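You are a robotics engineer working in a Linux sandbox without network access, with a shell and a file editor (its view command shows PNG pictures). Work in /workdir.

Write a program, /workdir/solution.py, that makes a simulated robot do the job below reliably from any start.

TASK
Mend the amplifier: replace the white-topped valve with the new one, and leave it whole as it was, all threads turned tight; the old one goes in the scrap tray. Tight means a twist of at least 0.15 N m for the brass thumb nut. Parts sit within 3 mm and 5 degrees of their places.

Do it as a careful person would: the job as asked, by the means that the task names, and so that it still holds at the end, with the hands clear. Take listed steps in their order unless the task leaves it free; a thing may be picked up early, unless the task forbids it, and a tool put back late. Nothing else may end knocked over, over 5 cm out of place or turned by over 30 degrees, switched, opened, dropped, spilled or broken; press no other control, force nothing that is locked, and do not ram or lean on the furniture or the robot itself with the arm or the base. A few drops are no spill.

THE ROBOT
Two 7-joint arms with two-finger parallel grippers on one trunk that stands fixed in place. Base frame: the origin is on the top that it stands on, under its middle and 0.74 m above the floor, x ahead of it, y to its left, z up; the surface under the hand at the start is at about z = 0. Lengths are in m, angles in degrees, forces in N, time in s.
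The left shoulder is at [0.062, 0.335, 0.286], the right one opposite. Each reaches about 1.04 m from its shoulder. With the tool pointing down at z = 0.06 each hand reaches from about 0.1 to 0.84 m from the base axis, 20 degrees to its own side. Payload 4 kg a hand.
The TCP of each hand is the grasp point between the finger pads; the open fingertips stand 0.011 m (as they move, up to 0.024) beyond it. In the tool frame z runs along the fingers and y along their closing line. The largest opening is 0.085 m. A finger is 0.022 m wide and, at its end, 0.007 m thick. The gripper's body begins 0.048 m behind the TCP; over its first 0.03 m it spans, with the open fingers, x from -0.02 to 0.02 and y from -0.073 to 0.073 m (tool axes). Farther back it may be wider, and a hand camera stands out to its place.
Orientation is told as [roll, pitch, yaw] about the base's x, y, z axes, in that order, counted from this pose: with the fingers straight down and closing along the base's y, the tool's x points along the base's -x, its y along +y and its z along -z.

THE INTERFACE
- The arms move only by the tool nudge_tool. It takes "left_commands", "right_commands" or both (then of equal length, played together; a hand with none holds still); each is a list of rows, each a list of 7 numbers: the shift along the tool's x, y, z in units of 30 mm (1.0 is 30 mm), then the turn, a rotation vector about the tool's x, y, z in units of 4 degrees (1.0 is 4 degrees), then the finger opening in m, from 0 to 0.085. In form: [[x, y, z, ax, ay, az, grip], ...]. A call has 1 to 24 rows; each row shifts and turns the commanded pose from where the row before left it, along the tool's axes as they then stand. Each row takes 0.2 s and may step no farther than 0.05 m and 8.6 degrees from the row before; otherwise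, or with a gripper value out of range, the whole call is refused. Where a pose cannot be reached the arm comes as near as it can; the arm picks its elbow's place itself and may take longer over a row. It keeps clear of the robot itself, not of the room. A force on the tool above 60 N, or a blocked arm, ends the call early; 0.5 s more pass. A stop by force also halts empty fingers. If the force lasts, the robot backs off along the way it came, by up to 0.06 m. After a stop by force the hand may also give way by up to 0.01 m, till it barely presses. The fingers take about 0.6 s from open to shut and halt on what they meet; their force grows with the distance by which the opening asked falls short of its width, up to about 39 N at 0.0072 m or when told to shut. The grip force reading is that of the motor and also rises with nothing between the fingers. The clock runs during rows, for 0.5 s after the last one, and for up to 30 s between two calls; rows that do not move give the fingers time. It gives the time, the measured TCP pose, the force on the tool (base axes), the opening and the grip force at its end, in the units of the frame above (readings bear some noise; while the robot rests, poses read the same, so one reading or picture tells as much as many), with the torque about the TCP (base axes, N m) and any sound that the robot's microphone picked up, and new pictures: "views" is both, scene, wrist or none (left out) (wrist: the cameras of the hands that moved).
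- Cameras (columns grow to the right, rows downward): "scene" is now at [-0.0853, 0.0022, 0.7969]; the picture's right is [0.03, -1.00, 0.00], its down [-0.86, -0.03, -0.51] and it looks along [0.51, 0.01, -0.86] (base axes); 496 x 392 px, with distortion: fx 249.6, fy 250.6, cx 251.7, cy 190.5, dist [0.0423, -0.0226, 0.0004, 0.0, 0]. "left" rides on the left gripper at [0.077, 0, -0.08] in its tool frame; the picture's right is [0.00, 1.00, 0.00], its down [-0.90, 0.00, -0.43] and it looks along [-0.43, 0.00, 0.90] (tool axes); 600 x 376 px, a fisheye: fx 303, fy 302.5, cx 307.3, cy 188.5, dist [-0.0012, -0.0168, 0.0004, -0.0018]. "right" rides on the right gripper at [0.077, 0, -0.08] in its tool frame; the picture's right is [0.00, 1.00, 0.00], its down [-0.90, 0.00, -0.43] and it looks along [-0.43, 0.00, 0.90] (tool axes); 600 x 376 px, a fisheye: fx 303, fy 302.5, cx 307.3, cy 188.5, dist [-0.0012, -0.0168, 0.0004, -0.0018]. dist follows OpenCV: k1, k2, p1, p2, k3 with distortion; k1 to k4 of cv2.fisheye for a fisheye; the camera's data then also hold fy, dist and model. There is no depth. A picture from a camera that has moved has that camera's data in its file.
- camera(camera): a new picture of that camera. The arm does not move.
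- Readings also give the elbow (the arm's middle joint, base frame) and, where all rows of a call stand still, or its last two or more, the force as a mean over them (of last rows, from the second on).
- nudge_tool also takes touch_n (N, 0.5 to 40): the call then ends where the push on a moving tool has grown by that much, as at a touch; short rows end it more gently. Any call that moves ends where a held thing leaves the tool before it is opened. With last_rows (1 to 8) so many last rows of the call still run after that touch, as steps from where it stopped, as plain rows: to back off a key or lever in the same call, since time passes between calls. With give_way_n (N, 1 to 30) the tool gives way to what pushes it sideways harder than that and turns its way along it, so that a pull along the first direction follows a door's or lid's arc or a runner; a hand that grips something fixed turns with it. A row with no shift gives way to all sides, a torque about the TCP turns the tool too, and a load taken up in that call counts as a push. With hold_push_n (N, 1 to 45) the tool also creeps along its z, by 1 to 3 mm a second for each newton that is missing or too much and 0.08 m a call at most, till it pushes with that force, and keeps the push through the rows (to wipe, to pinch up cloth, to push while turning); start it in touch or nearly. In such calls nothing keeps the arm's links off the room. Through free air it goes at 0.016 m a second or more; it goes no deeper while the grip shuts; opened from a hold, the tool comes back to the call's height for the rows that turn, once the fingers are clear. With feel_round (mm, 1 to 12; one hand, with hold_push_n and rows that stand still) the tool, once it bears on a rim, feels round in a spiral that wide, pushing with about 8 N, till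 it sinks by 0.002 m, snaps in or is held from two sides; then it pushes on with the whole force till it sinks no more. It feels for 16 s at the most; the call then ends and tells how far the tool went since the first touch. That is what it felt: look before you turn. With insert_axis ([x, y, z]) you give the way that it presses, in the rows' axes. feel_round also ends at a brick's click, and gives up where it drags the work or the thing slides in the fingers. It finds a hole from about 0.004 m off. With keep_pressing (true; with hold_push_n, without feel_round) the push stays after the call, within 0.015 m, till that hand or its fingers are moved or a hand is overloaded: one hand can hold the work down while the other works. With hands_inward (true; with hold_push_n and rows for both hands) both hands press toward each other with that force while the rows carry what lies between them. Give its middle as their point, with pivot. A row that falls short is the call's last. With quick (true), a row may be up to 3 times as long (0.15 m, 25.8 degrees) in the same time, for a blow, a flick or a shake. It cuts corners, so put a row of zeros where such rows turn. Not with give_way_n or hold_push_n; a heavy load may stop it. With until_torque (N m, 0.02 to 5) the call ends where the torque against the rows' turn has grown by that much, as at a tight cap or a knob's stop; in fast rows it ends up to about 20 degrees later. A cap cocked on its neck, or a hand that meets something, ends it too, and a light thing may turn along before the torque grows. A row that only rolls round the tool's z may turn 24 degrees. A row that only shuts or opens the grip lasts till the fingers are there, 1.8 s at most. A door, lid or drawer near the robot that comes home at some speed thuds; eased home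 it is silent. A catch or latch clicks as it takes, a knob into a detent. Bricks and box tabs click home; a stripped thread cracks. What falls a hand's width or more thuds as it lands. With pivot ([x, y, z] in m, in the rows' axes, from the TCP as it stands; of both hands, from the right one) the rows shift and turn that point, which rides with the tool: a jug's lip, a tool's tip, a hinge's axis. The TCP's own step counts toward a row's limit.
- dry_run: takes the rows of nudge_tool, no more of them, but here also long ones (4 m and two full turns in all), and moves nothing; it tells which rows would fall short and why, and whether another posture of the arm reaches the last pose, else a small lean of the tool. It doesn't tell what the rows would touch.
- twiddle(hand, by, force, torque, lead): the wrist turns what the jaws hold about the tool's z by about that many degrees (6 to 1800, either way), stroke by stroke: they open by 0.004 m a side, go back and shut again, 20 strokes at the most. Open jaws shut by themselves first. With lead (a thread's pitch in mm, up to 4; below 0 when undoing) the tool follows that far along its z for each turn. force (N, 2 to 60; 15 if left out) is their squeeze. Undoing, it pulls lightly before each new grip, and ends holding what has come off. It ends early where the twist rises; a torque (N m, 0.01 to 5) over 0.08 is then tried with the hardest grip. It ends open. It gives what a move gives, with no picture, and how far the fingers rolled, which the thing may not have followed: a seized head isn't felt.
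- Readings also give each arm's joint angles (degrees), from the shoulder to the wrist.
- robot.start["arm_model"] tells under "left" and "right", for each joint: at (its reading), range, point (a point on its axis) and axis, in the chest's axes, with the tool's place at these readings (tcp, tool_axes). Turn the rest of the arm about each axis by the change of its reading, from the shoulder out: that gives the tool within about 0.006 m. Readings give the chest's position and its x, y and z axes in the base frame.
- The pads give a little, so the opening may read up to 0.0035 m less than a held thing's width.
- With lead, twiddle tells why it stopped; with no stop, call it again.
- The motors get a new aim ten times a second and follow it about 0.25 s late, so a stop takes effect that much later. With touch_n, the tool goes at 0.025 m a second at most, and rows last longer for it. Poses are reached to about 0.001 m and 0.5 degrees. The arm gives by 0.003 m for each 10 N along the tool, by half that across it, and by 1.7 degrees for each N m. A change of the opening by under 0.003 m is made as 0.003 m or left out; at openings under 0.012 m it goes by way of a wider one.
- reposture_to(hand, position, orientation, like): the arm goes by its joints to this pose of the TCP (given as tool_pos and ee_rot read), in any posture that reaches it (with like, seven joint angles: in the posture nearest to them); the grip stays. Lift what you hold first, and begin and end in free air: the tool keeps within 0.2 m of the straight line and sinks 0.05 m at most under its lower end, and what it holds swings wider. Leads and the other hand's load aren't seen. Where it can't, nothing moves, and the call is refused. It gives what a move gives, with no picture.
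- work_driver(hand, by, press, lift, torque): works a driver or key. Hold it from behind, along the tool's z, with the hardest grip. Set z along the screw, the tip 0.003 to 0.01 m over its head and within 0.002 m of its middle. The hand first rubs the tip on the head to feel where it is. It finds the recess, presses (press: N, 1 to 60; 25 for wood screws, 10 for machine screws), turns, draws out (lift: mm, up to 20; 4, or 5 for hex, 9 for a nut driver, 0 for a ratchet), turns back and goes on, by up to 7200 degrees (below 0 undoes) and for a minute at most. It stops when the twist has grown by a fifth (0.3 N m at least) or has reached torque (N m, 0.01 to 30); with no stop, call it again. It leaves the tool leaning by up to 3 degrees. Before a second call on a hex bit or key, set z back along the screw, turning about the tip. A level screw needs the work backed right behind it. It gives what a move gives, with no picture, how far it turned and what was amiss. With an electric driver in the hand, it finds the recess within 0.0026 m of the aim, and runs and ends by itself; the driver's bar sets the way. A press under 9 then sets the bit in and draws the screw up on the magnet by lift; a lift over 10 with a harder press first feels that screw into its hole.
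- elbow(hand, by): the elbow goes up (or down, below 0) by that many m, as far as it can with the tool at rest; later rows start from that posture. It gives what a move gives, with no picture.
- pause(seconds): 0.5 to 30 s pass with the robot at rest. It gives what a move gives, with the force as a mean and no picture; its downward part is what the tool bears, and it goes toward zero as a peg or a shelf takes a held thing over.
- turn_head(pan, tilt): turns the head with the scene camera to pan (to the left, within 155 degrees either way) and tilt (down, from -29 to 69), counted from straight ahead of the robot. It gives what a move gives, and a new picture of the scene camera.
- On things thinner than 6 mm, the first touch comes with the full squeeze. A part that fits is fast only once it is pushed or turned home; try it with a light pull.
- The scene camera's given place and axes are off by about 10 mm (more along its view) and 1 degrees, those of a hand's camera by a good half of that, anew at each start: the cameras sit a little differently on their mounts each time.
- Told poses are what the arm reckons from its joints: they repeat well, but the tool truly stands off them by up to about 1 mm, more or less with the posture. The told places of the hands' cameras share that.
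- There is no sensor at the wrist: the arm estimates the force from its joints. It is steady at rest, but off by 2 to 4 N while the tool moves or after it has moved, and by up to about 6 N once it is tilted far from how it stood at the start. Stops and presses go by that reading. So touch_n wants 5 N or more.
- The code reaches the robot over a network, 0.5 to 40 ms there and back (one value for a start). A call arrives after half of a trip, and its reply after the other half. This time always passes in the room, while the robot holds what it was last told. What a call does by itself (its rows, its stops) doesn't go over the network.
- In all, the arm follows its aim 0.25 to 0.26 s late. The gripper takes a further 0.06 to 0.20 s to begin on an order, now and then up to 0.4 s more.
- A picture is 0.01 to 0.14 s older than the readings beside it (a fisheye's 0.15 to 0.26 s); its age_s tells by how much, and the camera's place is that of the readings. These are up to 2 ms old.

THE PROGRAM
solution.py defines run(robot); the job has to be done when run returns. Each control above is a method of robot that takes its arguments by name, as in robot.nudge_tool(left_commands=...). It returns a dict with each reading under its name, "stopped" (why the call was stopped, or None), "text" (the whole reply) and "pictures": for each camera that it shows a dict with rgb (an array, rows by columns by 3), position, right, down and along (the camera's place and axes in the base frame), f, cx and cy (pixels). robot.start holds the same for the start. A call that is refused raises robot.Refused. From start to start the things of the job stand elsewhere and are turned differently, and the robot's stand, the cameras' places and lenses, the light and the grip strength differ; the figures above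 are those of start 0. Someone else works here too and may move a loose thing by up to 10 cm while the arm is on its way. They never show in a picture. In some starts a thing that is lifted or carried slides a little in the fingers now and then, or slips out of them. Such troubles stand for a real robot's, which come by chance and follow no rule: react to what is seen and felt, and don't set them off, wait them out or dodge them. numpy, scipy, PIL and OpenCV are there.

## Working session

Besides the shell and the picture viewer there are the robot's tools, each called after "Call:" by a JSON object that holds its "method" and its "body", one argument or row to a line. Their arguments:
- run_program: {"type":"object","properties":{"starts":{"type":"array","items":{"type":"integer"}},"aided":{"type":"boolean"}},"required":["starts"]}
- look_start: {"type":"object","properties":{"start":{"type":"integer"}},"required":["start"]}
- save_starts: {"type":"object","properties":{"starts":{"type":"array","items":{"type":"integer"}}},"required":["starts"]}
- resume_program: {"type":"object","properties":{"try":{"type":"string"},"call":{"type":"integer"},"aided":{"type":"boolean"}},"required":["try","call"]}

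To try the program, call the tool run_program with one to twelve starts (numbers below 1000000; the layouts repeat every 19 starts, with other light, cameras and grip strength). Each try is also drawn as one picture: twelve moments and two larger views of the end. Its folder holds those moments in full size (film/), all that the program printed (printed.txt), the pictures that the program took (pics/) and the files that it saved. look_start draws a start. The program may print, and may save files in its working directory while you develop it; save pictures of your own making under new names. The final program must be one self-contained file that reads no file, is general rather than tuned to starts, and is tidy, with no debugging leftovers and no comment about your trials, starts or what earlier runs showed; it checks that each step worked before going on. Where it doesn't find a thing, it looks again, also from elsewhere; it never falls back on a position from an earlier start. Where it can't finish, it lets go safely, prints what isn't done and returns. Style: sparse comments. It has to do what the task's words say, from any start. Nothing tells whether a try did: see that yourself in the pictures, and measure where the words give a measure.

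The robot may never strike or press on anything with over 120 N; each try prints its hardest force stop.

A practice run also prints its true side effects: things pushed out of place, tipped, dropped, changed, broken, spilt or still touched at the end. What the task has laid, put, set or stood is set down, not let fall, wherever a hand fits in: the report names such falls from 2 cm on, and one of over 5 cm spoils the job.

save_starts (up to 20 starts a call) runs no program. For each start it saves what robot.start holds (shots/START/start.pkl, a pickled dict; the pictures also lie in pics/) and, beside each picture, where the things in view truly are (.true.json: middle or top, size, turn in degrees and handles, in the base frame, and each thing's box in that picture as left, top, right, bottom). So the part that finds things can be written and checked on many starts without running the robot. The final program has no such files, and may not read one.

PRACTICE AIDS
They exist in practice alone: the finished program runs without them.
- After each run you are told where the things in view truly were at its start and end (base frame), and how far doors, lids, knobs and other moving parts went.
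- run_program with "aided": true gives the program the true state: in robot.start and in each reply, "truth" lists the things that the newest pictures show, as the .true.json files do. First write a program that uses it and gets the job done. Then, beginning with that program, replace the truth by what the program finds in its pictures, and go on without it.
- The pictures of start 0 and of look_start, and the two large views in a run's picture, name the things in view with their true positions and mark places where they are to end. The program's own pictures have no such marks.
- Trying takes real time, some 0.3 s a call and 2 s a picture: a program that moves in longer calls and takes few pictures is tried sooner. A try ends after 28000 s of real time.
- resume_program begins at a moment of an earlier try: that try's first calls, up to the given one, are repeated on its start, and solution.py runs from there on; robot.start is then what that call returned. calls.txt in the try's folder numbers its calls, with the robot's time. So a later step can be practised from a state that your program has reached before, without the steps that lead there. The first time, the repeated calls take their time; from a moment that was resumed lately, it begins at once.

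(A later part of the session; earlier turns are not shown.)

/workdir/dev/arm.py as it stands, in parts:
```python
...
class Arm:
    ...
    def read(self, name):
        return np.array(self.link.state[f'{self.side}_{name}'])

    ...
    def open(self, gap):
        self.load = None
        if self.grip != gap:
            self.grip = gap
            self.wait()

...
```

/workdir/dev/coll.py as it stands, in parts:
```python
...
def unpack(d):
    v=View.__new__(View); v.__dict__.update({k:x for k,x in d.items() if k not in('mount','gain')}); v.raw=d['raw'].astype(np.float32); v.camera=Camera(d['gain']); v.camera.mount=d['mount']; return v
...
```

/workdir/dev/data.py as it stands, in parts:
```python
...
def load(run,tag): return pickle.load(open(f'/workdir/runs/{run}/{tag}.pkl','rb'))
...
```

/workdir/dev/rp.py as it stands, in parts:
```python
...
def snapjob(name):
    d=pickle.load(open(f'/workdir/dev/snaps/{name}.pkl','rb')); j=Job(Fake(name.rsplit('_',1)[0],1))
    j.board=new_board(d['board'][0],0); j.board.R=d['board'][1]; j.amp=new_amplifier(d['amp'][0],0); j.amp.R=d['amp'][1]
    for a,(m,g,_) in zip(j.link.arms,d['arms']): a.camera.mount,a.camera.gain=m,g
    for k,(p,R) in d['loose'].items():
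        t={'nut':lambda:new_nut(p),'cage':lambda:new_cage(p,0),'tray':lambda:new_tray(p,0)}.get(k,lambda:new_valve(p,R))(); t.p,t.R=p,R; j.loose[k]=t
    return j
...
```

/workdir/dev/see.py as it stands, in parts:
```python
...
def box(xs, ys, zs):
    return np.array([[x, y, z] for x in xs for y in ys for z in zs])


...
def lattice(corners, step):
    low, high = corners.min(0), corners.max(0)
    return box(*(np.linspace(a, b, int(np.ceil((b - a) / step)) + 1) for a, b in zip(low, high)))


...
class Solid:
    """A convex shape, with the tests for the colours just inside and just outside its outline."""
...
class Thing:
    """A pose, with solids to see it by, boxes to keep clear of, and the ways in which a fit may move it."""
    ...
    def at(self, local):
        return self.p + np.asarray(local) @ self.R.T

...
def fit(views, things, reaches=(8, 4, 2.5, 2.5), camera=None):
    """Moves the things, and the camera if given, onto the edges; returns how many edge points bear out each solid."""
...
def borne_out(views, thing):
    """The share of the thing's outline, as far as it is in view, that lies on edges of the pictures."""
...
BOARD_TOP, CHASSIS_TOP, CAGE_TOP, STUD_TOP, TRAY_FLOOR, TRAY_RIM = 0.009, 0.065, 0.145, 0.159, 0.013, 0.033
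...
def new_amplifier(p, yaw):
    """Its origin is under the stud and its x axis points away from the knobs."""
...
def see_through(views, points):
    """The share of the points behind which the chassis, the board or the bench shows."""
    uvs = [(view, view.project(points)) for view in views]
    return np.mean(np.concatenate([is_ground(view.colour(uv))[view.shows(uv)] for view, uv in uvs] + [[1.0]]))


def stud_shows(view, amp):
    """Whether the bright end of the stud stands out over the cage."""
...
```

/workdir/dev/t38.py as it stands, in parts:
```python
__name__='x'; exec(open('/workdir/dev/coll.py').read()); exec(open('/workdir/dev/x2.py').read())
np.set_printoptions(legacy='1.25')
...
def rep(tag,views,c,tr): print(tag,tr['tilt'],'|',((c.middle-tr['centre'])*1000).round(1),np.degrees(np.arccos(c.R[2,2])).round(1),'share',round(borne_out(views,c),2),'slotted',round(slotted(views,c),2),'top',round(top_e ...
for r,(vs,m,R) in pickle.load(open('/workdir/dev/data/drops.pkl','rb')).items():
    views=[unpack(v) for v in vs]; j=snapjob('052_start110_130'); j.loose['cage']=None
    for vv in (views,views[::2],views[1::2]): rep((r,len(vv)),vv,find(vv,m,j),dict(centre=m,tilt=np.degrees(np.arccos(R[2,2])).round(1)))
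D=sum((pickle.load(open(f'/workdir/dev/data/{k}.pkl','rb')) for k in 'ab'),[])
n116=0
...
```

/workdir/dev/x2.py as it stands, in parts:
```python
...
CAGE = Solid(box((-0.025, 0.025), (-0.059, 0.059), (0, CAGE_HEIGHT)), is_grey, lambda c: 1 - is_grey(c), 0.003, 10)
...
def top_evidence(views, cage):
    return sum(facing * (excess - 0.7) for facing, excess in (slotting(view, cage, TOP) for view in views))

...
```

```bash
cd /workdir; cat > dev/t40.py <<'E'
__name__='x'; exec(open('/workdir/dev/coll.py').read()); exec(open('/workdir/dev/x2.py').read())
np.set_printoptions(legacy='1.25')
LID=Solid(CAGE.vertices[1::2],is_grey,is_anything,0.003,10)
def rep(tag,views,amp):
    c=Thing([LID],amp.at([0,0,CHASSIS_TOP]),amp.R,(0,1,2,5)); s0=borne_out(views,c); fit(views,[c],(5,3,2.5))
    gaps = see_through(views, amp.at(lattice(box((-0.022, 0.022), (-0.056, 0.056), (CAGE_TOP,)), 0.003)))
    print(tag,round(s0,2),round(borne_out(views,c),2),((c.p-amp.at([0,0,CHASSIS_TOP]))*1000).round(1),round(c.yaw,1),'gaps',round(gaps,2),[stud_shows(v,amp) for v in views],round(top_evidence(views,c),1))
for r,(vs,m,R) in pickle.load(open('/workdir/dev/data/drops.pkl','rb')).items():
    if r in(53,62):
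        views=[unpack(v) for v in vs]; j=snapjob('052_start110_130')
        for vv in (views[::2],views[1::2]): rep(r,vv,j.amp)
D=sum((pickle.load(open(f'/workdir/dev/data/{k}.pkl','rb')) for k in 'ab'),[])
for d in sorted((d for d in D if d['kind']=='amp'),key=lambda d:d['true']['centre'][2]):
    rep(f"{d['run'][-3:]} {d['n']} {d['true']['centre'][2]}",[unpack(v) for v in d['views']],new_amplifier(*d['amp']))
E
python dev/t40.py
```

```text
53 0.11 0.11 [-0.  0. -1.] 2.7 gaps 0.23 [False, False] -1.9
53 0.07 0.1 [ 1.9 -3.1  3.3] 1.0 gaps 0.34 [False, False] -1.6
62 0.15 0.21 [-1.2 -2.   3.9] 3.1 gaps 0.24 [False, False] -1.2
62 0.1 0.17 [3.2 2.1 6. ] 4.2 gaps 0.34 [False, False] -1.1
110 295 0.049 0.11 0.18 [ 0.3 -0.5  2.5] -2.9 gaps 0.6 [True, True] -1.9
111 311 0.049 0.1 0.15 [-1.5 -3.5  4.4] -3.3 gaps 0.63 [False, True] -1.8
112 338 0.049 0.12 0.19 [-0.7  1.6  4.7] -4.4 gaps 0.63 [False, True] -2.9
113 356 0.049 0.12 0.15 [ 0.2  0.  -0.6] -1.5 gaps 0.63 [True, True] -2.6
113 378 0.049 0.09 0.12 [ 0.6  1.9 -2.5] -1.4 gaps 0.61 [True, True] -2.8
113 403 0.049 0.12 0.14 [ 0.1 -2.  -2.7] -2.6 gaps 0.63 [True, True] -2.5
114 322 0.049 0.12 0.14 [ 0.6 -1.5 -0.1] -0.2 gaps 0.62 [True, True] -2.7
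115 149 0.049 0.12 0.17 [ 0.7  2.3 -4.9] 2.9 gaps 0.52 [True, True] -2.3
115 349 0.049 0.14 0.17 [-0.1  1.6 -1.8] 1.1 gaps 0.57 [True, True] -2.7
117 325 0.049 0.08 0.13 [-0.2  0.  -1.8] -1.8 gaps 0.59 [True, True] -2.5
118 314 0.049 0.13 0.14 [ 0.   1.1 -0.7] -1.1 gaps 0.62 [True, True] -2.5
121 328 0.049 0.13 0.17 [ 0.4 -1.7  2.3] -4.1 gaps 0.64 [False, True] -2.0
110 122 0.105 0.63 0.68 [0.1 0.1 1.6] 0.0 gaps 0.09 [True, True] 0.1
110 330 0.105 0.44 0.68 [-0.3 -0.3  1.9] 0.0 gaps 0.11 [True, True] 0.6
111 122 0.105 0.77 0.72 [-0.  -0.1  1. ] 0.0 gaps 0.08 [True, True] -0.3
111 345 0.105 0.56 0.65 [ 0.7 -0.6  1.9] -0.1 gaps 0.09 [True, True] 0.6
112 147 0.105 0.78 0.83 [-0.2  0.2  1.4] 0.1 gaps 0.11 [True, True] 0.1
112 370 0.105 0.76 0.82 [ 0.4 -0.3  1.2] 0.2 gaps 0.11 [True, True] 0.7
113 124 0.105 0.68 0.74 [0.  0.1 1.5] -0.1 gaps 0.09 [True, True] -0.6
113 457 0.105 0.5 0.72 [-0.   0.5  1.6] 0.7 gaps 0.1 [True, True] 0.2
114 123 0.105 0.55 0.73 [-0.1 -0.1  1.7] 0.1 gaps 0.09 [True, True] -0.1
114 355 0.105 0.69 0.81 [0.3 0.6 1.7] 0.3 gaps 0.1 [True, True] 1.1
115 122 0.105 0.73 0.69 [-0.1  0.1  1.8] 0.0 gaps 0.06 [True, True] -0.1
115 392 0.105 0.65 0.8 [ 0.5 -0.6  2. ] 0.2 gaps 0.09 [True, True] 1.7
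116 121 0.105 0.09 0.15 [-2.2 -0.6 -2.9] -0.0 gaps 0.76 [True, True] -1.0
116 182 0.105 0.11 0.23 [-2.3 -0.4 -1.3] -0.1 gaps 0.76 [True, True] -1.2
116 246 0.105 0.09 0.14 [-1.9 -0.3 -1.9] 0.8 gaps 0.75 [True, True] -0.7
116 310 0.105 0.11 0.16 [-2.  -0.3 -1.4] 0.5 gaps 0.76 [True, True] -1.0
116 374 0.105 0.11 0.11 [-2.1 -0.5 -2.6] 0.2 gaps 0.76 [True, True] -0.9
116 438 0.105 0.1 0.19 [-2.5 -0.5 -1.8] -0.3 gaps 0.77 [True, True] -1.0
117 151 0.105 0.55 0.7 [ 0.1 -0.1  1.8] -0.2 gaps 0.1 [True, True] -0.6
117 358 0.105 0.5 0.7 [0.4 0.6 1.8] -0.4 gaps 0.09 [True, True] 0.0
118 121 0.105 0.49 0.71 [0.  0.1 1.7] 0.1 gaps 0.09 [True, True] -0.0
118 348 0.105 0.54 0.71 [ 0.5 -0.5  1.9] 0.2 gaps 0.13 [True, True] 0.5
119 125 0.105 0.55 0.67 [-0.1  0.   1.9] 0.1 gaps 0.08 [True, True] -0.8
120 119 0.105 0.65 0.78 [ 0.1 -0.2  1.7] 0.0 gaps 0.09 [True, True] -0.1
121 122 0.105 0.58 0.77 [ 0.  -0.   1.8] 0.2 gaps 0.09 [True, True] 0.1
121 361 0.105 0.7 0.74 [ 0.3 -0.2  1.6] 0.1 gaps 0.1 [True, True] 0.4
120 154 0.117 0.12 0.18 [ 1.1  0.8 -0.2] -2.8 gaps 0.18 [False, False] -0.8
120 170 0.117 0.12 0.22 [2.3 0.7 0.4] 0.4 gaps 0.16 [False, False] -1.1
120 186 0.117 0.12 0.18 [1.3 0.7 0. ] -0.7 gaps 0.16 [False, False] -0.8
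120 203 0.117 0.11 0.18 [1.3 0.7 0.7] -0.8 gaps 0.15 [False, False] -0.9
113 144 0.12 0.15 0.18 [-1.1  1.2  1. ] -0.1 gaps 0.14 [False, False] 0.6
113 163 0.12 0.14 0.33 [ 0.3 -2.5 -3.1] -0.4 gaps 0.12 [False, False] 0.8
119 144 0.12 0.25 0.31 [-0.2 -0.2 -2.8] 0.3 gaps 0.11 [False, False] 0.2
120 138 0.12 0.04 0.32 [-2.2  2.9  2.2] -1.8 gaps 0.12 [False, False] -0.7
```

```bash
cd /workdir && wc -l dev/see.py dev/arm.py dev/job.py dev/wrap.py dev/x2.py && cat dev/see.py | head -420
```

```text
  624 dev/see.py
  299 dev/arm.py
  785 dev/job.py
   77 dev/wrap.py
   64 dev/x2.py
 1849 total
import copy
import functools
import itertools
from collections import namedtuple

import cv2
import numpy as np
from scipy.spatial.transform import Rotation as Rot

X, Y, UP = np.eye(3)


# ---------------------------------------------------------------- geometry

def unit(v):
    return v / np.linalg.norm(v, axis=-1, keepdims=True)


def rot(axis, deg):
    return Rot.from_rotvec(np.asarray(axis, float) * np.radians(deg)).as_matrix()


def wrap(deg, period=360.0):
    return (deg + period / 2) % period - period / 2


def apart(a, b):
    return np.linalg.norm((a - b)[:2])


def heading(v):
    return np.degrees(np.arctan2(v[1], v[0]))


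def axes(z, x):
    """The rotation with the given z axis whose x axis is nearest to x."""
    z = unit(np.asarray(z, float))
    y = unit(np.cross(z, x))
    return np.column_stack([np.cross(y, z), y, z])


def box(xs, ys, zs):
    return np.array([[x, y, z] for x in xs for y in ys for z in zs])


def lathe(*rings):
    a = np.linspace(0, 2 * np.pi, 36, endpoint=False)
    return np.vstack([np.column_stack([r * np.cos(a), r * np.sin(a), np.full_like(a, h)]) for h, r in rings])


def lattice(corners, step):
    low, high = corners.min(0), corners.max(0)
    return box(*(np.linspace(a, b, int(np.ceil((b - a) / step)) + 1) for a, b in zip(low, high)))


def finger_boxes(gap):
    half = gap / 2
    tip = 0.011 + 0.013 * np.sqrt(min(1.0, max(0.085 - gap, 0.0) / 0.053))
    spans = ((0.011, 0.008, tip, tip - 0.012), (0.011, 0.015, tip - 0.012, tip - 0.04), (0.02, 0.014, tip - 0.04, -0.06),
             (0.014, 0.031, tip - 0.04, tip - 0.06), (0.014, min(0.042, 0.073 - half), tip - 0.06, -0.06))
    return [box((-w, w), (s * half, s * (half + t)), (a, b)) for s in (-1, 1) for w, t, a, b in spans]


PALM = box((-0.02, 0.02), (-0.06, 0.06), (-0.048, -0.078))


# ---------------------------------------------------------------- colours

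def ramp(x, zero, one):
    return np.clip((x - zero) / (one - zero), 0, 1)


def light(c):
    return c.mean(-1)


def ratio(c, a, b):
    return np.log((c[..., a] + 8) / (c[..., b] + 8))


def is_board(c):
    return ramp(ratio(c, 2, 0), 0.0, 0.12) * ramp(light(c), 190, 160)


def is_wood(c):
    return ramp(ratio(c, 1, 2), 0.14, 0.22) * ramp(light(c), 45, 65)


def is_red(c):
    return ramp(ratio(c, 0, 1), 0.22, 0.35) * ramp(ratio(c, 1, 2), 0.3, 0.2)


def is_brass(c):
    glare = ramp(c[..., :2].min(-1), 240, 250)
    return np.maximum(ramp(ratio(c, 1, 2), 0.38, 0.52) * ramp(c[..., 0], 25, 45), glare)


def is_brass_or_white(c):
    return np.maximum(is_brass(c), ramp(light(c), 200, 220))


def is_part(c):
    return (1 - is_board(c)) * (1 - is_wood(c)) * (1 - is_red(c))


def is_ground(c):
    return 1 - is_part(c)


def is_dark(c):
    return is_part(c) * ramp(light(c), 110, 80)


def is_lit(c):
    return ramp(light(c), 60, 80)


def is_anything(c):
    return np.ones(c.shape[:-1])


# ---------------------------------------------------------------- pictures

def sample(image, uv):
    flat = np.ascontiguousarray(uv.reshape(-1, 2), np.float32)
    n = len(flat)
    out = cv2.remap(image, np.resize(flat, (n // 1000 + 1, 1000, 2)), None, cv2.INTER_LINEAR)
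    return out.reshape(-1, *image.shape[2:])[:n].reshape(*uv.shape[:-1], *image.shape[2:])


class Camera:
    """What is learnt of a camera: its offset from the told pose, and its colour balance."""

    def __init__(self, gain=np.ones(3, np.float32), spread=0.006):
        self.mount, self.gain, self.spread = np.zeros(6), gain, spread


class View:
    def __init__(self, picture, camera):
        self.camera, self.raw = camera, picture['rgb'].astype(np.float32)
        self.told_R = np.column_stack([picture[k] for k in ('right', 'down', 'along')])
        self.told_t = np.array(picture['position'])
        self.f = np.array([picture['f'], picture.get('fy', picture['f'])])
        self.c = np.array([picture['cx'], picture['cy']])
        self.dist, self.fisheye = np.array(picture['dist']), picture.get('model') == 'fisheye'
        rows, columns = np.indices(self.raw.shape[:2])
        lens = np.hypot(columns - self.c[0], rows - self.c[1]) < self.f[0] * (1.05 if self.fisheye else 2.0)
        self.open = cv2.erode(lens.astype(np.uint8), np.ones((5, 5)), borderValue=0)

    @property
    def t(self):
        return self.told_t + self.told_R @ self.camera.mount[:3]

    @property
    def R(self):
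        return self.told_R @ Rot.from_rotvec(self.camera.mount[3:]).as_matrix()

    def project(self, points):
        q = (points - self.t) @ self.R
        r = np.maximum(np.hypot(q[..., 0], q[..., 1]), 1e-9)
        angle, k = np.arctan2(r, q[..., 2]), self.dist
        if self.fisheye:
            a = np.minimum(angle, 1.4) ** 2
            bent = angle * (1 + a * (k[0] + a * (k[1] + a * (k[2] + a * k[3]))))
        else:
            slope = np.tan(np.minimum(angle, 1.2))
            a = np.minimum(slope, 1.3) ** 2
            bent = slope * (1 + a * (k[0] + a * (k[1] + a * k[4])))
        return q[..., :2] * (bent / r)[..., None] * self.f + self.c

    def colour(self, uv):
        raw = sample(self.raw, uv)
        return raw * np.maximum(self.camera.gain, ramp(raw[..., 1:2], 200, 248))

    def shows(self, uv):
        return sample(self.open, uv) > 0

    def hide(self, points):
        ahead = points[unit(points - self.t) @ self.R[:, 2] > 0.15]
        if len(ahead):
            hull = cv2.convexHull(np.round(self.project(ahead)).astype(np.int32))
            cv2.fillConvexPoly(self.open, hull, 0)
            cv2.polylines(self.open, [hull], True, 0, 5)

    def seen_from(self, p, R, camera):
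        """The same picture told in the frame (p, R), with another camera's unknowns."""
        view = copy.copy(self)
        view.told_t, view.told_R, view.camera = (self.t - p) @ R, R.T @ self.R, camera
        return view

    def without(self, things):
        view = copy.copy(self)
        view.open = self.open.copy()
        for thing in things:
            for part in thing.bulk:
                view.hide(thing.at(lattice(part, 0.025)))
        return view

    def hide_hand(self, p, R, gap):
        for part in finger_boxes(gap) + [PALM]:
            self.hide(p + lattice(part, 0.015) @ R.T)

    def plan(self, centre, radius, cell):
        """The picture laid out on the level plane round centre, x down the rows and y along them."""
        s = np.arange(-radius, radius + cell / 2, cell)
        grid = centre + np.stack(np.meshgrid(s, s, [0.0], indexing='ij'), -1)[:, :, 0]
        uv = self.project(grid)
        return grid, self.colour(uv), self.shows(uv)


def locate(view, likeness, centre, radius, core, size, cell=0.002, step=10):
    """The best place and yaw for an oblong that is like this over its core and unlike it beyond its size."""
    reach = np.hypot(*size) / 2 + 0.012
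    grid, colours, shown = view.plan(centre, radius + reach, cell)
    shown = shown.astype(np.float32)
    like = likeness(colours) * shown
    near = np.linalg.norm(grid - centre, axis=-1) <= radius
    s = np.arange(-int(reach / cell), int(reach / cell) + 1) * cell
    best = -1.0, centre, 0.0
    for yaw in np.arange(-90, 90, step):
        uv = np.abs(np.stack(np.meshgrid(s, s, indexing='ij'), -1) @ rot(UP, yaw)[:2, :2])
        inner = np.all(uv <= np.array(core) / 2, -1)
        ring = np.all(uv <= np.array(size) / 2 + 0.012, -1) & np.any(uv > np.array(size) / 2, -1)
        inside, outside = (cv2.filter2D(like, -1, k / k.sum()) / np.maximum(cv2.filter2D(shown, -1, k / k.sum()), least)
                           for k, least in ((inner, 0.75), (ring, 0.3)))
        score = near * (inside - outside)
        at = np.unravel_index(np.argmax(score), score.shape)
        if score[at] > best[0]:
            best = score[at], grid[at], yaw
    return best


# ---------------------------------------------------------------- outline fitting

def plain_tone(c):
    return c @ np.array([[1 / 3, 1, 0.5], [1 / 3, 0, -1], [1 / 3, -1, 0.5]], np.float32)


def shadeless_tone(c):
    return np.stack([light(c), 80 * ratio(c, 0, 2)], -1)


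def brass_tone(c):
    return np.stack([light(c), 60 * ratio(c, 1, 2)], -1)


class Solid:
    """A convex shape, with the tests for the colours just inside and just outside its outline."""

    def __init__(self, vertices, inner, outer, spacing, contrast=15, tone=plain_tone):
        self.vertices, self.spacing = vertices, spacing
        self.inner, self.outer, self.contrast, self.tone = inner, outer, contrast, tone

    def outline(self, eye):
        q = self.vertices - eye
        flat = q @ axes(q.mean(0), [0.6, 0.7, 0.01])
        flat = flat[:, :2] / np.maximum(flat[:, 2:], 1e-3)
        ring = self.vertices[cv2.convexHull(1000 * flat.astype(np.float32), returnPoints=False)[:, 0]]
        steps = np.roll(ring, -1, 0) - ring
        ends = np.cumsum(np.linalg.norm(steps, axis=1))
        s = np.arange(self.spacing / 2, ends[-1], self.spacing)
        i = np.searchsorted(ends, s)
        along = unit(steps[i])
        return ring[i] + steps[i] - along * (ends[i] - s)[:, None], along


class Thing:
    """A pose, with solids to see it by, boxes to keep clear of, and the ways in which a fit may move it."""

    def __init__(self, solids, p, R, free=(0, 1, 5), bulk=()):
        self.solids, self.p, self.R, self.free, self.bulk = solids, np.array(p, float), R, list(free), bulk

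    def at(self, local):
        return self.p + np.asarray(local) @ self.R.T

    def carried(self, p, R):
        return Thing(self.solids, p + R @ self.p, R @ self.R, self.free, self.bulk)

    def relative(self, p, R):
        return self.carried(-p @ R, R.T)

    def above(self, z):
        """What of an upright thing is higher than z."""
        cut = [-np.inf, -np.inf, z - self.p[2]]
        return Thing([], self.p, self.R, bulk=[np.maximum(part, cut) for part in self.bulk if part[:, 2].max() > cut[2]])

    def distance(self, points):
        local = (points - self.p) @ self.R
        out = np.array([np.maximum(b.min(0) - local, local - b.max(0)) for b in self.bulk])
        return (np.linalg.norm(np.maximum(out, 0), axis=-1) + np.minimum(out.max(-1), 0)).min(0)

    @property
    def middle(self):
        return self.at(self.bulk[0].mean(0))

    @property
    def yaw(self):
        return heading(self.R[:, 0])


class Post(Thing):
    """An upright part of the robot, from whose axis a hand has to keep that far."""

    def __init__(self, foot, keep_off):
        super().__init__([], np.r_[foot[:2], 0], np.eye(3), bulk=[box((-0.042, 0.042), (-0.042, 0.042), (0, 0.34))])
        self.keep_off = keep_off

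    def distance(self, points):
        return np.linalg.norm((points - self.p)[:, :2], axis=1) - self.keep_off


SCALE = np.array([0.001] * 3 + [0.01] * 3)
CLOSE = 0.06


def edges(view, thing, solid, reach):
    """Outline points of the solid, with the picture's edges within reach of them and the normals there."""
    local, along = solid.outline((view.t - thing.p) @ thing.R)
    uv = view.project(thing.at(local))
    tangent = unit(view.project(thing.at(local + 1e-4 * along)) - uv)
    normal = tangent[:, ::-1] * [1, -1]
    s = np.arange(-reach - 3, reach + 3.1, 0.5)
    strip = uv[:, None] + normal[:, None] * s[:, None]
    c = sum(view.colour(strip + k * tangent[:, None]) for k in (-1, 0, 1)) / 3
    tone = solid.tone(c)
    step = np.linalg.norm(tone[:, 3:-7] + tone[:, 4:-6] - tone[:, 6:-4] - tone[:, 7:-3], axis=-1) / 2
    a, b, d = step[:, :-2], step[:, 1:-1], step[:, 2:]
    fitting = (solid.inner(c[:, 1:-11]) > 0.5) & (solid.outer(c[:, 11:-1]) > 0.5) & view.shows(strip[:, 6:-6])
    strength = b * fitting * (b >= a) * (b >= d)
    best = np.arange(len(uv)), np.argmax(strength, 1)
    shift = s[6 + best[1]] + 0.25 * (d - a)[best] / np.maximum((2 * b - a - d)[best], 1e-3)
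    ok = strength[best] > solid.contrast
    return local[ok], (uv + normal * shift[:, None])[ok], normal[ok]


def fit(views, things, reaches=(8, 4, 2.5, 2.5), camera=None):
    """Moves the things, and the camera if given, onto the edges; returns how many edge points bear out each solid."""
    def misses(step):
        rest = step
        for t, (p, R) in zip(things, poses):
            d = np.zeros(6)
            d[t.free], rest = rest[:len(t.free)] * SCALE[t.free], rest[len(t.free):]
            t.p, t.R = p + d[:3], Rot.from_rotvec(d[3:]).as_matrix() @ R
        if camera:
            camera.mount = mount + rest * SCALE
        gaps = [np.sum((v.project(t.at(local)) - found) * normal, 1) for v, t, _, local, found, normal in marks]
        return np.concatenate(gaps + ([camera.mount / camera.spread] if camera else []))

    count = sum(len(t.free) for t in things) + 6 * bool(camera)
    for reach in reaches:
        marks = [(v, t, s, *edges(v, t, s, reach)) for v in views for t in things for s in t.solids]
        poses, mount = [(t.p, t.R) for t in things], camera and camera.mount
        n = sum(len(mark[3]) for mark in marks)
        miss, step = misses(np.zeros(count)), np.zeros(count)
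        slopes = np.column_stack([(misses(0.01 * e) - miss) / 0.01 for e in np.eye(count)])
        weight = np.full(len(miss), 0.2)
        for width in np.geomspace(reach, reach / 5, 8):
            weight[:n] = 1 / (1 + ((miss + slopes @ step)[:n] / width) ** 2)
            weighed = slopes.T * weight
            step = -np.linalg.solve(weighed @ slopes + 0.05 * np.eye(count), weighed @ miss)
        near = iter(np.abs(misses(step)) < 1)
    support = {s: 0 for t in things for s in t.solids}
    for _, _, solid, local, _, _ in marks:
        support[solid] += sum(int(next(near)) for _ in local)
    return support


def borne_out(views, thing):
    """The share of the thing's outline, as far as it is in view, that lies on edges of the pictures."""
    found = shown = 0
    for view in views:
        outline = np.vstack([solid.outline((view.t - thing.p) @ thing.R)[0] for solid in thing.solids])
        shown += max(view.shows(view.project(thing.at(outline))).sum(), len(outline) / 3)
        found += sum(len(edges(view, thing, solid, 1.5)[0]) for solid in thing.solids)
    return found / shown


def best_borne_out(views, options, near, least):
    """The likeliest of the options, or None; less is asked of one far from where the cameras looked."""
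    best = max(options, key=lambda thing: borne_out(views, thing), default=None)
    note('best', best and np.r_[best.middle, best.yaw], np.array(sorted(round(borne_out(views, o), 2) for o in options)[::-1][:27:3]))
    return best if best and borne_out(views, best) > least * (1 if apart(best.middle, near) < CLOSE else 0.6) else None


def fits_round(views, guesses, spread):
    """Fits begun at each guess and on all sides of it."""
    shifts = box((0, -spread, spread), (0, -spread, spread), (0,))
    options = [guess.carried(shift, np.eye(3)) for guess in guesses if guess for shift in shifts]
    for thing in options:
        fit(views, [thing], (8, 5, 3, 2.5))
    return options


# ---------------------------------------------------------------- the things of the job

BOARD_TOP, CHASSIS_TOP, CAGE_TOP, STUD_TOP, TRAY_FLOOR, TRAY_RIM = 0.009, 0.065, 0.145, 0.159, 0.013, 0.033
NUT_WIDTH, NUT_HEIGHT, NUT_PITCH, NUT_TURNS = 0.0252, 0.013, 0.0008, 6.0
CAGE_WIDTH, CAGE_HEIGHT = 0.05, 0.08
BASE_WIDTH, GLASS_WIDTH, VALVE_LENGTH, VALVE_SEAT, SOCKET_SPACING = 0.032, 0.0287, 0.083, 0.055, 0.068
VALVE_MIDDLE = 0.04

BOARD = Solid(box((-0.13, 0.13), (-0.28, 0.28), (0, BOARD_TOP)), is_board, is_wood, 0.012)
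CHASSIS = Solid(box((-0.0415, 0.1096), (-0.116, 0.116), (0.02, CHASSIS_TOP)), is_red, is_board, 0.006)
PANEL = Solid(box((-0.0415, -0.02), (-0.105, 0.105), (0.056,)), is_red, is_wood, 0.008)
NUT = Solid(lathe((NUT_HEIGHT, 0.0124)), is_brass, is_anything, 0.002, 30)
NUT_FACE = Solid(NUT.vertices, is_brass_or_white, is_anything, 0.002, 8, brass_tone)
NUT_BODY = Solid(lathe((0, 0.0124), (NUT_HEIGHT, 0.0124)), is_brass_or_white, lambda c: 1 - is_brass(c), 0.002, 8, brass_tone)
CAGE = Solid(box((-0.025, 0.025), (-0.059, 0.059), (0, CAGE_HEIGHT)), is_part, is_ground, 0.003, 10)
TRAY = Solid(box((-0.0435, 0.0435), (-0.061, 0.061), (TRAY_RIM,)), is_anything, is_ground, 0.004, 25)
DOME = [(0.0687 + 0.0143 * np.sin(a), 0.0143 * np.cos(a)) for a in np.linspace(0, 1.5, 6)]
BASE = Solid(lathe((0.014, 0.016), (0.034, 0.016)), is_dark, is_ground, 0.0015, 7, shadeless_tone)
PINS = Solid(lathe((0.003, 0.0098), (0.014, 0.0098)), is_part, is_ground, 0.002, 7, shadeless_tone)
GLASS = Solid(lathe((0.034, 0.0143), *DOME), lambda c: 1 - is_board(c), is_ground, 0.002, 7, shadeless_tone)
RAISED_BASE = Solid(BASE.vertices, lambda c: 1 - is_lit(c), is_lit, 0.001, 20)
SPIGOT = Solid(lathe((0, 0.003), (0.002, 0.004), (0.014, 0.004)), lambda c: 1 - is_lit(c), is_lit, 0.001, 20)
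KEY_STRIPE, SOCKET_MARK = np.linspace((0.018, 0.016), (0.031, 0.016), 8), np.linspace((0.014, 0.0172), (0.014, 0.0205), 8)


def new_board(p, yaw):
    return Thing([BOARD], np.r_[p[:2], 0], rot(UP, yaw), bulk=[BOARD.vertices])
```

```bash
cd /workdir && sed -n '421,900p' dev/see.py
```

```text
def new_amplifier(p, yaw):
    """Its origin is under the stud and its x axis points away from the knobs."""
    return Thing([CHASSIS, PANEL], np.r_[p[:2], 0], rot(UP, yaw),
                 bulk=[box((-0.053, 0.11), (-0.115, 0.115), (0, CHASSIS_TOP)),
                       box((-0.003, 0.003), (-0.003, 0.003), (0, STUD_TOP)),
                       box((-0.016, 0.016), (-0.05, 0.05), (0, VALVE_SEAT + 0.034)),
                       box((-0.0143, 0.0143), (-0.048, 0.048), (0, VALVE_SEAT + VALVE_LENGTH)),
                       box((0.047, 0.097), (0.024, 0.096), (0, 0.124)),
                       box((0.047, 0.097), (-0.059, -0.003), (0, 0.11)),
                       box((0.06, 0.082), (-0.101, -0.079), (0, 0.114))])


def new_nut(p, solid=NUT):
    return Thing([solid], p, np.eye(3), (0, 1), [NUT_BODY.vertices])


def nut_on_rim(p, yaw):
    R = axes(rot(UP, yaw) @ X, UP)
    return Thing([NUT_BODY], p + NUT_WIDTH / 2 * UP - NUT_HEIGHT / 2 * R[:, 2], R, bulk=[NUT_BODY.vertices])


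def new_cage(p, yaw):
    return Thing([CAGE], p, rot(UP, yaw), bulk=[CAGE.vertices])


def new_tray(p, yaw):
    return Thing([TRAY], np.r_[p[:2], 0], rot(UP, yaw), bulk=[box((-0.0425, 0.0425), (-0.06, 0.06), (0, TRAY_RIM))])


def new_valve(p, R):
    """Its origin is the spigot's tip, its z axis points to the dome and its x axis to the key, once that is known."""
    return Thing([PINS, BASE, GLASS], p, R, range(6), [box((-0.016, 0.016), (-0.016, 0.016), (0, VALVE_LENGTH))])


def balance(camera, views, board):
    """Sets the camera's gain from the colours on the two sides of the board's edge."""
    marks = [(v, *edges(v, board, BOARD, 2.5)[1:]) for v in views]
    inner, outer = (np.median(np.vstack([sample(v.raw, uv + k * n) for v, uv, n in marks]), 0) for k in (-6, 6))
    camera.gain = (np.array([115, 114, 103]) / np.sqrt(inner * outer)).astype(np.float32)


def floor_under(points, *things):
    """The height of the upright things' tops, or of the bench, at each point's place."""
    tops = [np.zeros(len(points))]
    for thing in things:
        local = (points - thing.p) @ thing.R
        for low, high in ((part.min(0), part.max(0)) for part in thing.bulk):
            tops.append((thing.p[2] + high[2]) * np.all(((local > low - 0.001) & (local < high + 0.001))[:, :2], axis=1))
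    return np.max(tops, 0)


def spot_board(view):
    def is_bluish(c):
        return ramp(ratio(c, 2, 0), -0.2, -0.05) * ramp(light(c), 150, 120)

    score, p, yaw = locate(view, is_bluish, np.array([0.35, 0, BOARD_TOP]), 0.45, (0.26, 0.56), (0.26, 0.56), 0.006, 4)
    return new_board(p, yaw) if score > 0.3 else None


def spot_amplifier(view, near, yaw):
    centre = np.r_[near[:2], CHASSIS_TOP]
    score, p, found = locate(view, is_red, centre, 0.16, (0.15, 0.23), (0.154, 0.234), 0.003, 3)
    yaw += wrap(found - yaw, 180)
    return new_amplifier(p - rot(UP, yaw) @ X * 0.034, yaw) if score > 0.15 else None


def spot_nut(views, near, supports):
    """Fits it flat and on its rim, at each height where something is there to bear it."""
    best = 0.0, None, views
    for floor in {0.0} | {thing.p[2] + part[:, 2].max() for thing in supports for part in thing.bulk}:
        clear = [view.without([thing.above(floor + NUT_HEIGHT) for thing in supports]) for view in views]
        for view in clear:
            score, p, _ = locate(view, is_brass, np.r_[near[:2], floor + NUT_HEIGHT], 0.2, (0.014, 0.014), (0.034, 0.034), step=180)
            p = np.r_[p[:2], floor]
            if score > 0.5 and floor in floor_under(p + box((-0.005, 0.005), (-0.005, 0.005), (0,)), *supports):
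                for nut in fits_round(clear, [new_nut(p, NUT_FACE)] + [nut_on_rim(p, yaw) for yaw in (0, 60, 120)], 0.004):
                    best = max(best, (borne_out(clear, nut), nut, clear), key=lambda option: option[0])
    return best[1] and best_borne_out(best[2], [best[1]], near, 0.5)


def spot_cage(view, near, board):
    score, p, yaw = locate(view, is_part, np.r_[near[:2], 0.05], 0.2, (0.045, 0.11), (0.095, 0.16), 0.003, 6)
    return new_cage(np.r_[p[:2], floor_under(p[None], board)], yaw) if score > 0.45 else None


def spot_tray(view, near):
    score, p, yaw = locate(view, is_part, np.r_[near[:2], 0.027], 0.25, (0.08, 0.115), (0.09, 0.125), 0.003, 5)
    return new_tray(p, yaw) if score > 0.45 else None


def settle(valve, board):
    """Lays the valve down as it would rest on the board, the bench or the step between them."""
    h = np.r_[0.003, np.linspace(0.014, 0.074, 31)]
    radius = np.where(h < 0.01, 0.0098, np.where(h < 0.0341, 0.016, 0.0143))
    lowest = radius + floor_under(valve.at(h[:, None] * UP), board)
    height, slope = min(((lowest - s * (h - VALVE_MIDDLE)).max(), s) for s in np.linspace(-0.3, 0.3, 61))
    middle = np.r_[valve.at(VALVE_MIDDLE * UP)[:2], height]
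    valve.R = axes(unit(valve.R[:, 2] * [1, 1, 0]) + slope * UP, UP)
    valve.p = middle - VALVE_MIDDLE * valve.R[:, 2]


def surface(views, valve, points, normals):
    """The colours at those of the valve's points that face a camera."""
    seen = [(v, v.project(valve.at(points[unit(normals) @ valve.R.T @ unit(v.t - valve.p) > 0.3]))) for v in views]
    return np.vstack([v.colour(uv)[v.shows(uv)] for v, uv in seen] + [np.zeros(3)])


def brownness(views, valve, low, high):
    rings = lathe(*((h, 0.015) for h in np.linspace(low, high, 6)))
    return np.median(ratio(surface(views, valve, rings, rings * [1, 1, 0]), 0, 1))


def top_level(views, valve):
    """How light the valve's dome is."""
    rings = lathe(*DOME[1:])
    return np.median(light(surface(views, valve, rings, rings - DOME[0][0] * UP)))


def fit_lying_valve(views, middle, axis, board):
    """Fits it either way round; the brown base tells which is right."""
    options = []
    for way in (axis, -axis):
        valve = new_valve(middle - VALVE_MIDDLE * way, axes(way, UP))
        valve.free = [0, 1, 5]
        for reaches in ((12, 8), (5, 3), (2.5,)):
            settle(valve, board)
            support = fit(views, [valve], reaches)
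        lead = brownness(views, valve, 0.016, 0.032) - brownness(views, valve, 0.04, 0.07)
        options.append((lead + 0.002 * support[BASE] / len(views), valve))
    return max(options, key=lambda option: option[0])[1]


def spot_valve(views, near, board):
    spots = [locate(view, is_dark, np.r_[near[:2], 0.021], 0.22, (0.064, 0.016), (0.095, 0.04)) for view in views]
    note('valve spots', [round(float(s[0]), 2) for s in spots])
    options = [fit_lying_valve(views, p, rot(UP, yaw) @ X, board) for score, p, yaw in spots if score > 0.6]
    return best_borne_out(views, options, near, 0.25)


def see_through(views, points):
    """The share of the points behind which the chassis, the board or the bench shows."""
    uvs = [(view, view.project(points)) for view in views]
    return np.mean(np.concatenate([is_ground(view.colour(uv))[view.shows(uv)] for view, uv in uvs] + [[1.0]]))


def stud_shows(view, amp):
    """Whether the bright end of the stud stands out over the cage."""
    end = amp.at(np.linspace(CAGE_TOP + 0.004, STUD_TOP - 0.002, 9)[:, None] * UP)
    across = unit(np.cross(view.t - end[0], UP))
    levels = [np.median(light(view.colour(view.project(end + s * across)))) for s in (-0.007, 0.007, -0.001, 0, 0.001)]
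    note('stud', max(levels[2:]) / max(levels[:2]))
    return max(levels[2:]) > 1.5 * max(levels[:2])


def fit_caught_cage(views, amp):
    """The cage as it hangs on the tip of the stud, leaning to the front or the back."""
    options = []
    for tilt in (0, -8, 8, -16, 16):
        cage = new_cage(amp.p, amp.yaw)
        cage.R, cage.free = cage.R @ rot(Y, tilt), list(range(6))
        cage.p += amp.at([0.0003 * tilt, 0, STUD_TOP - 0.038]) - cage.middle
        fit(views, [cage], (12, 8, 4, 2.5))
        options.append(cage)
    return max(options, key=lambda cage: borne_out(views, cage) - 30 * abs(cage.middle[2] + 0.038 - STUD_TOP))


def still_there(view, thing):
    """Whether a look from close by shows the thing where it is thought to be."""
    seen = copy.copy(thing)
    fit([view], [seen], (20, 12, 6, 3))
    note('close', seen.p - thing.p, seen.yaw - thing.yaw, borne_out([view], seen))
    return apart(seen.p, thing.p) < 0.006 and borne_out([view], seen) > 0.15


def holds_valve(view, tray):
    """Whether the dark base of a valve shows inside the tray."""
    points = tray.at(box(np.arange(-0.034, 0.035, 0.002), np.arange(-0.05, 0.051, 0.002), (TRAY_FLOOR + BASE_WIDTH / 2,)))
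    uv = view.project(points.reshape(35, 51, 3))
    dark = (1 - is_lit(view.colour(uv))) * view.shows(uv)
    note('dark in tray', cv2.blur(dark, (8, 8), borderType=cv2.BORDER_CONSTANT).max())
    return cv2.blur(dark, (8, 8), borderType=cv2.BORDER_CONSTANT).max() > 0.85


def line_angle(views, valve, profile, contrast):
    """Where round the valve a white line of that profile runs, in degrees from its x axis; None if it is not seen."""
    angles = np.arange(0, 360, 2)
    normals = np.array([rot(UP, a) @ X for a in angles])
    points = valve.at(normals[:, None] * profile[:, 1:] + profile[:, :1] * UP)
    best = contrast, None
    for view in views:
        uv = view.project(points)
        level = np.percentile(light(view.colour(uv)), 30, axis=1)
        level = (np.roll(level, 1) + level + np.roll(level, -1)) / 3
        facing = np.sum(normals @ valve.R.T * unit(view.t - points[:, 0]), 1)
        ridge = level - np.maximum(np.roll(level, 7), np.roll(level, -7))
        ridge *= (facing > 0.4) * (view.shows(uv).mean(1) > 0.7)
        if ridge.max() > best[0]:
            around = np.arange(-5, 6)
            weight = np.maximum(ridge[(np.argmax(ridge) + around) % len(angles)] - ridge.max() / 2, 0)
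            best = ridge.max(), wrap(angles[np.argmax(ridge)] + 2 * (weight @ around) / weight.sum())
    note('ridge', np.array(best))
    return best[1]
```

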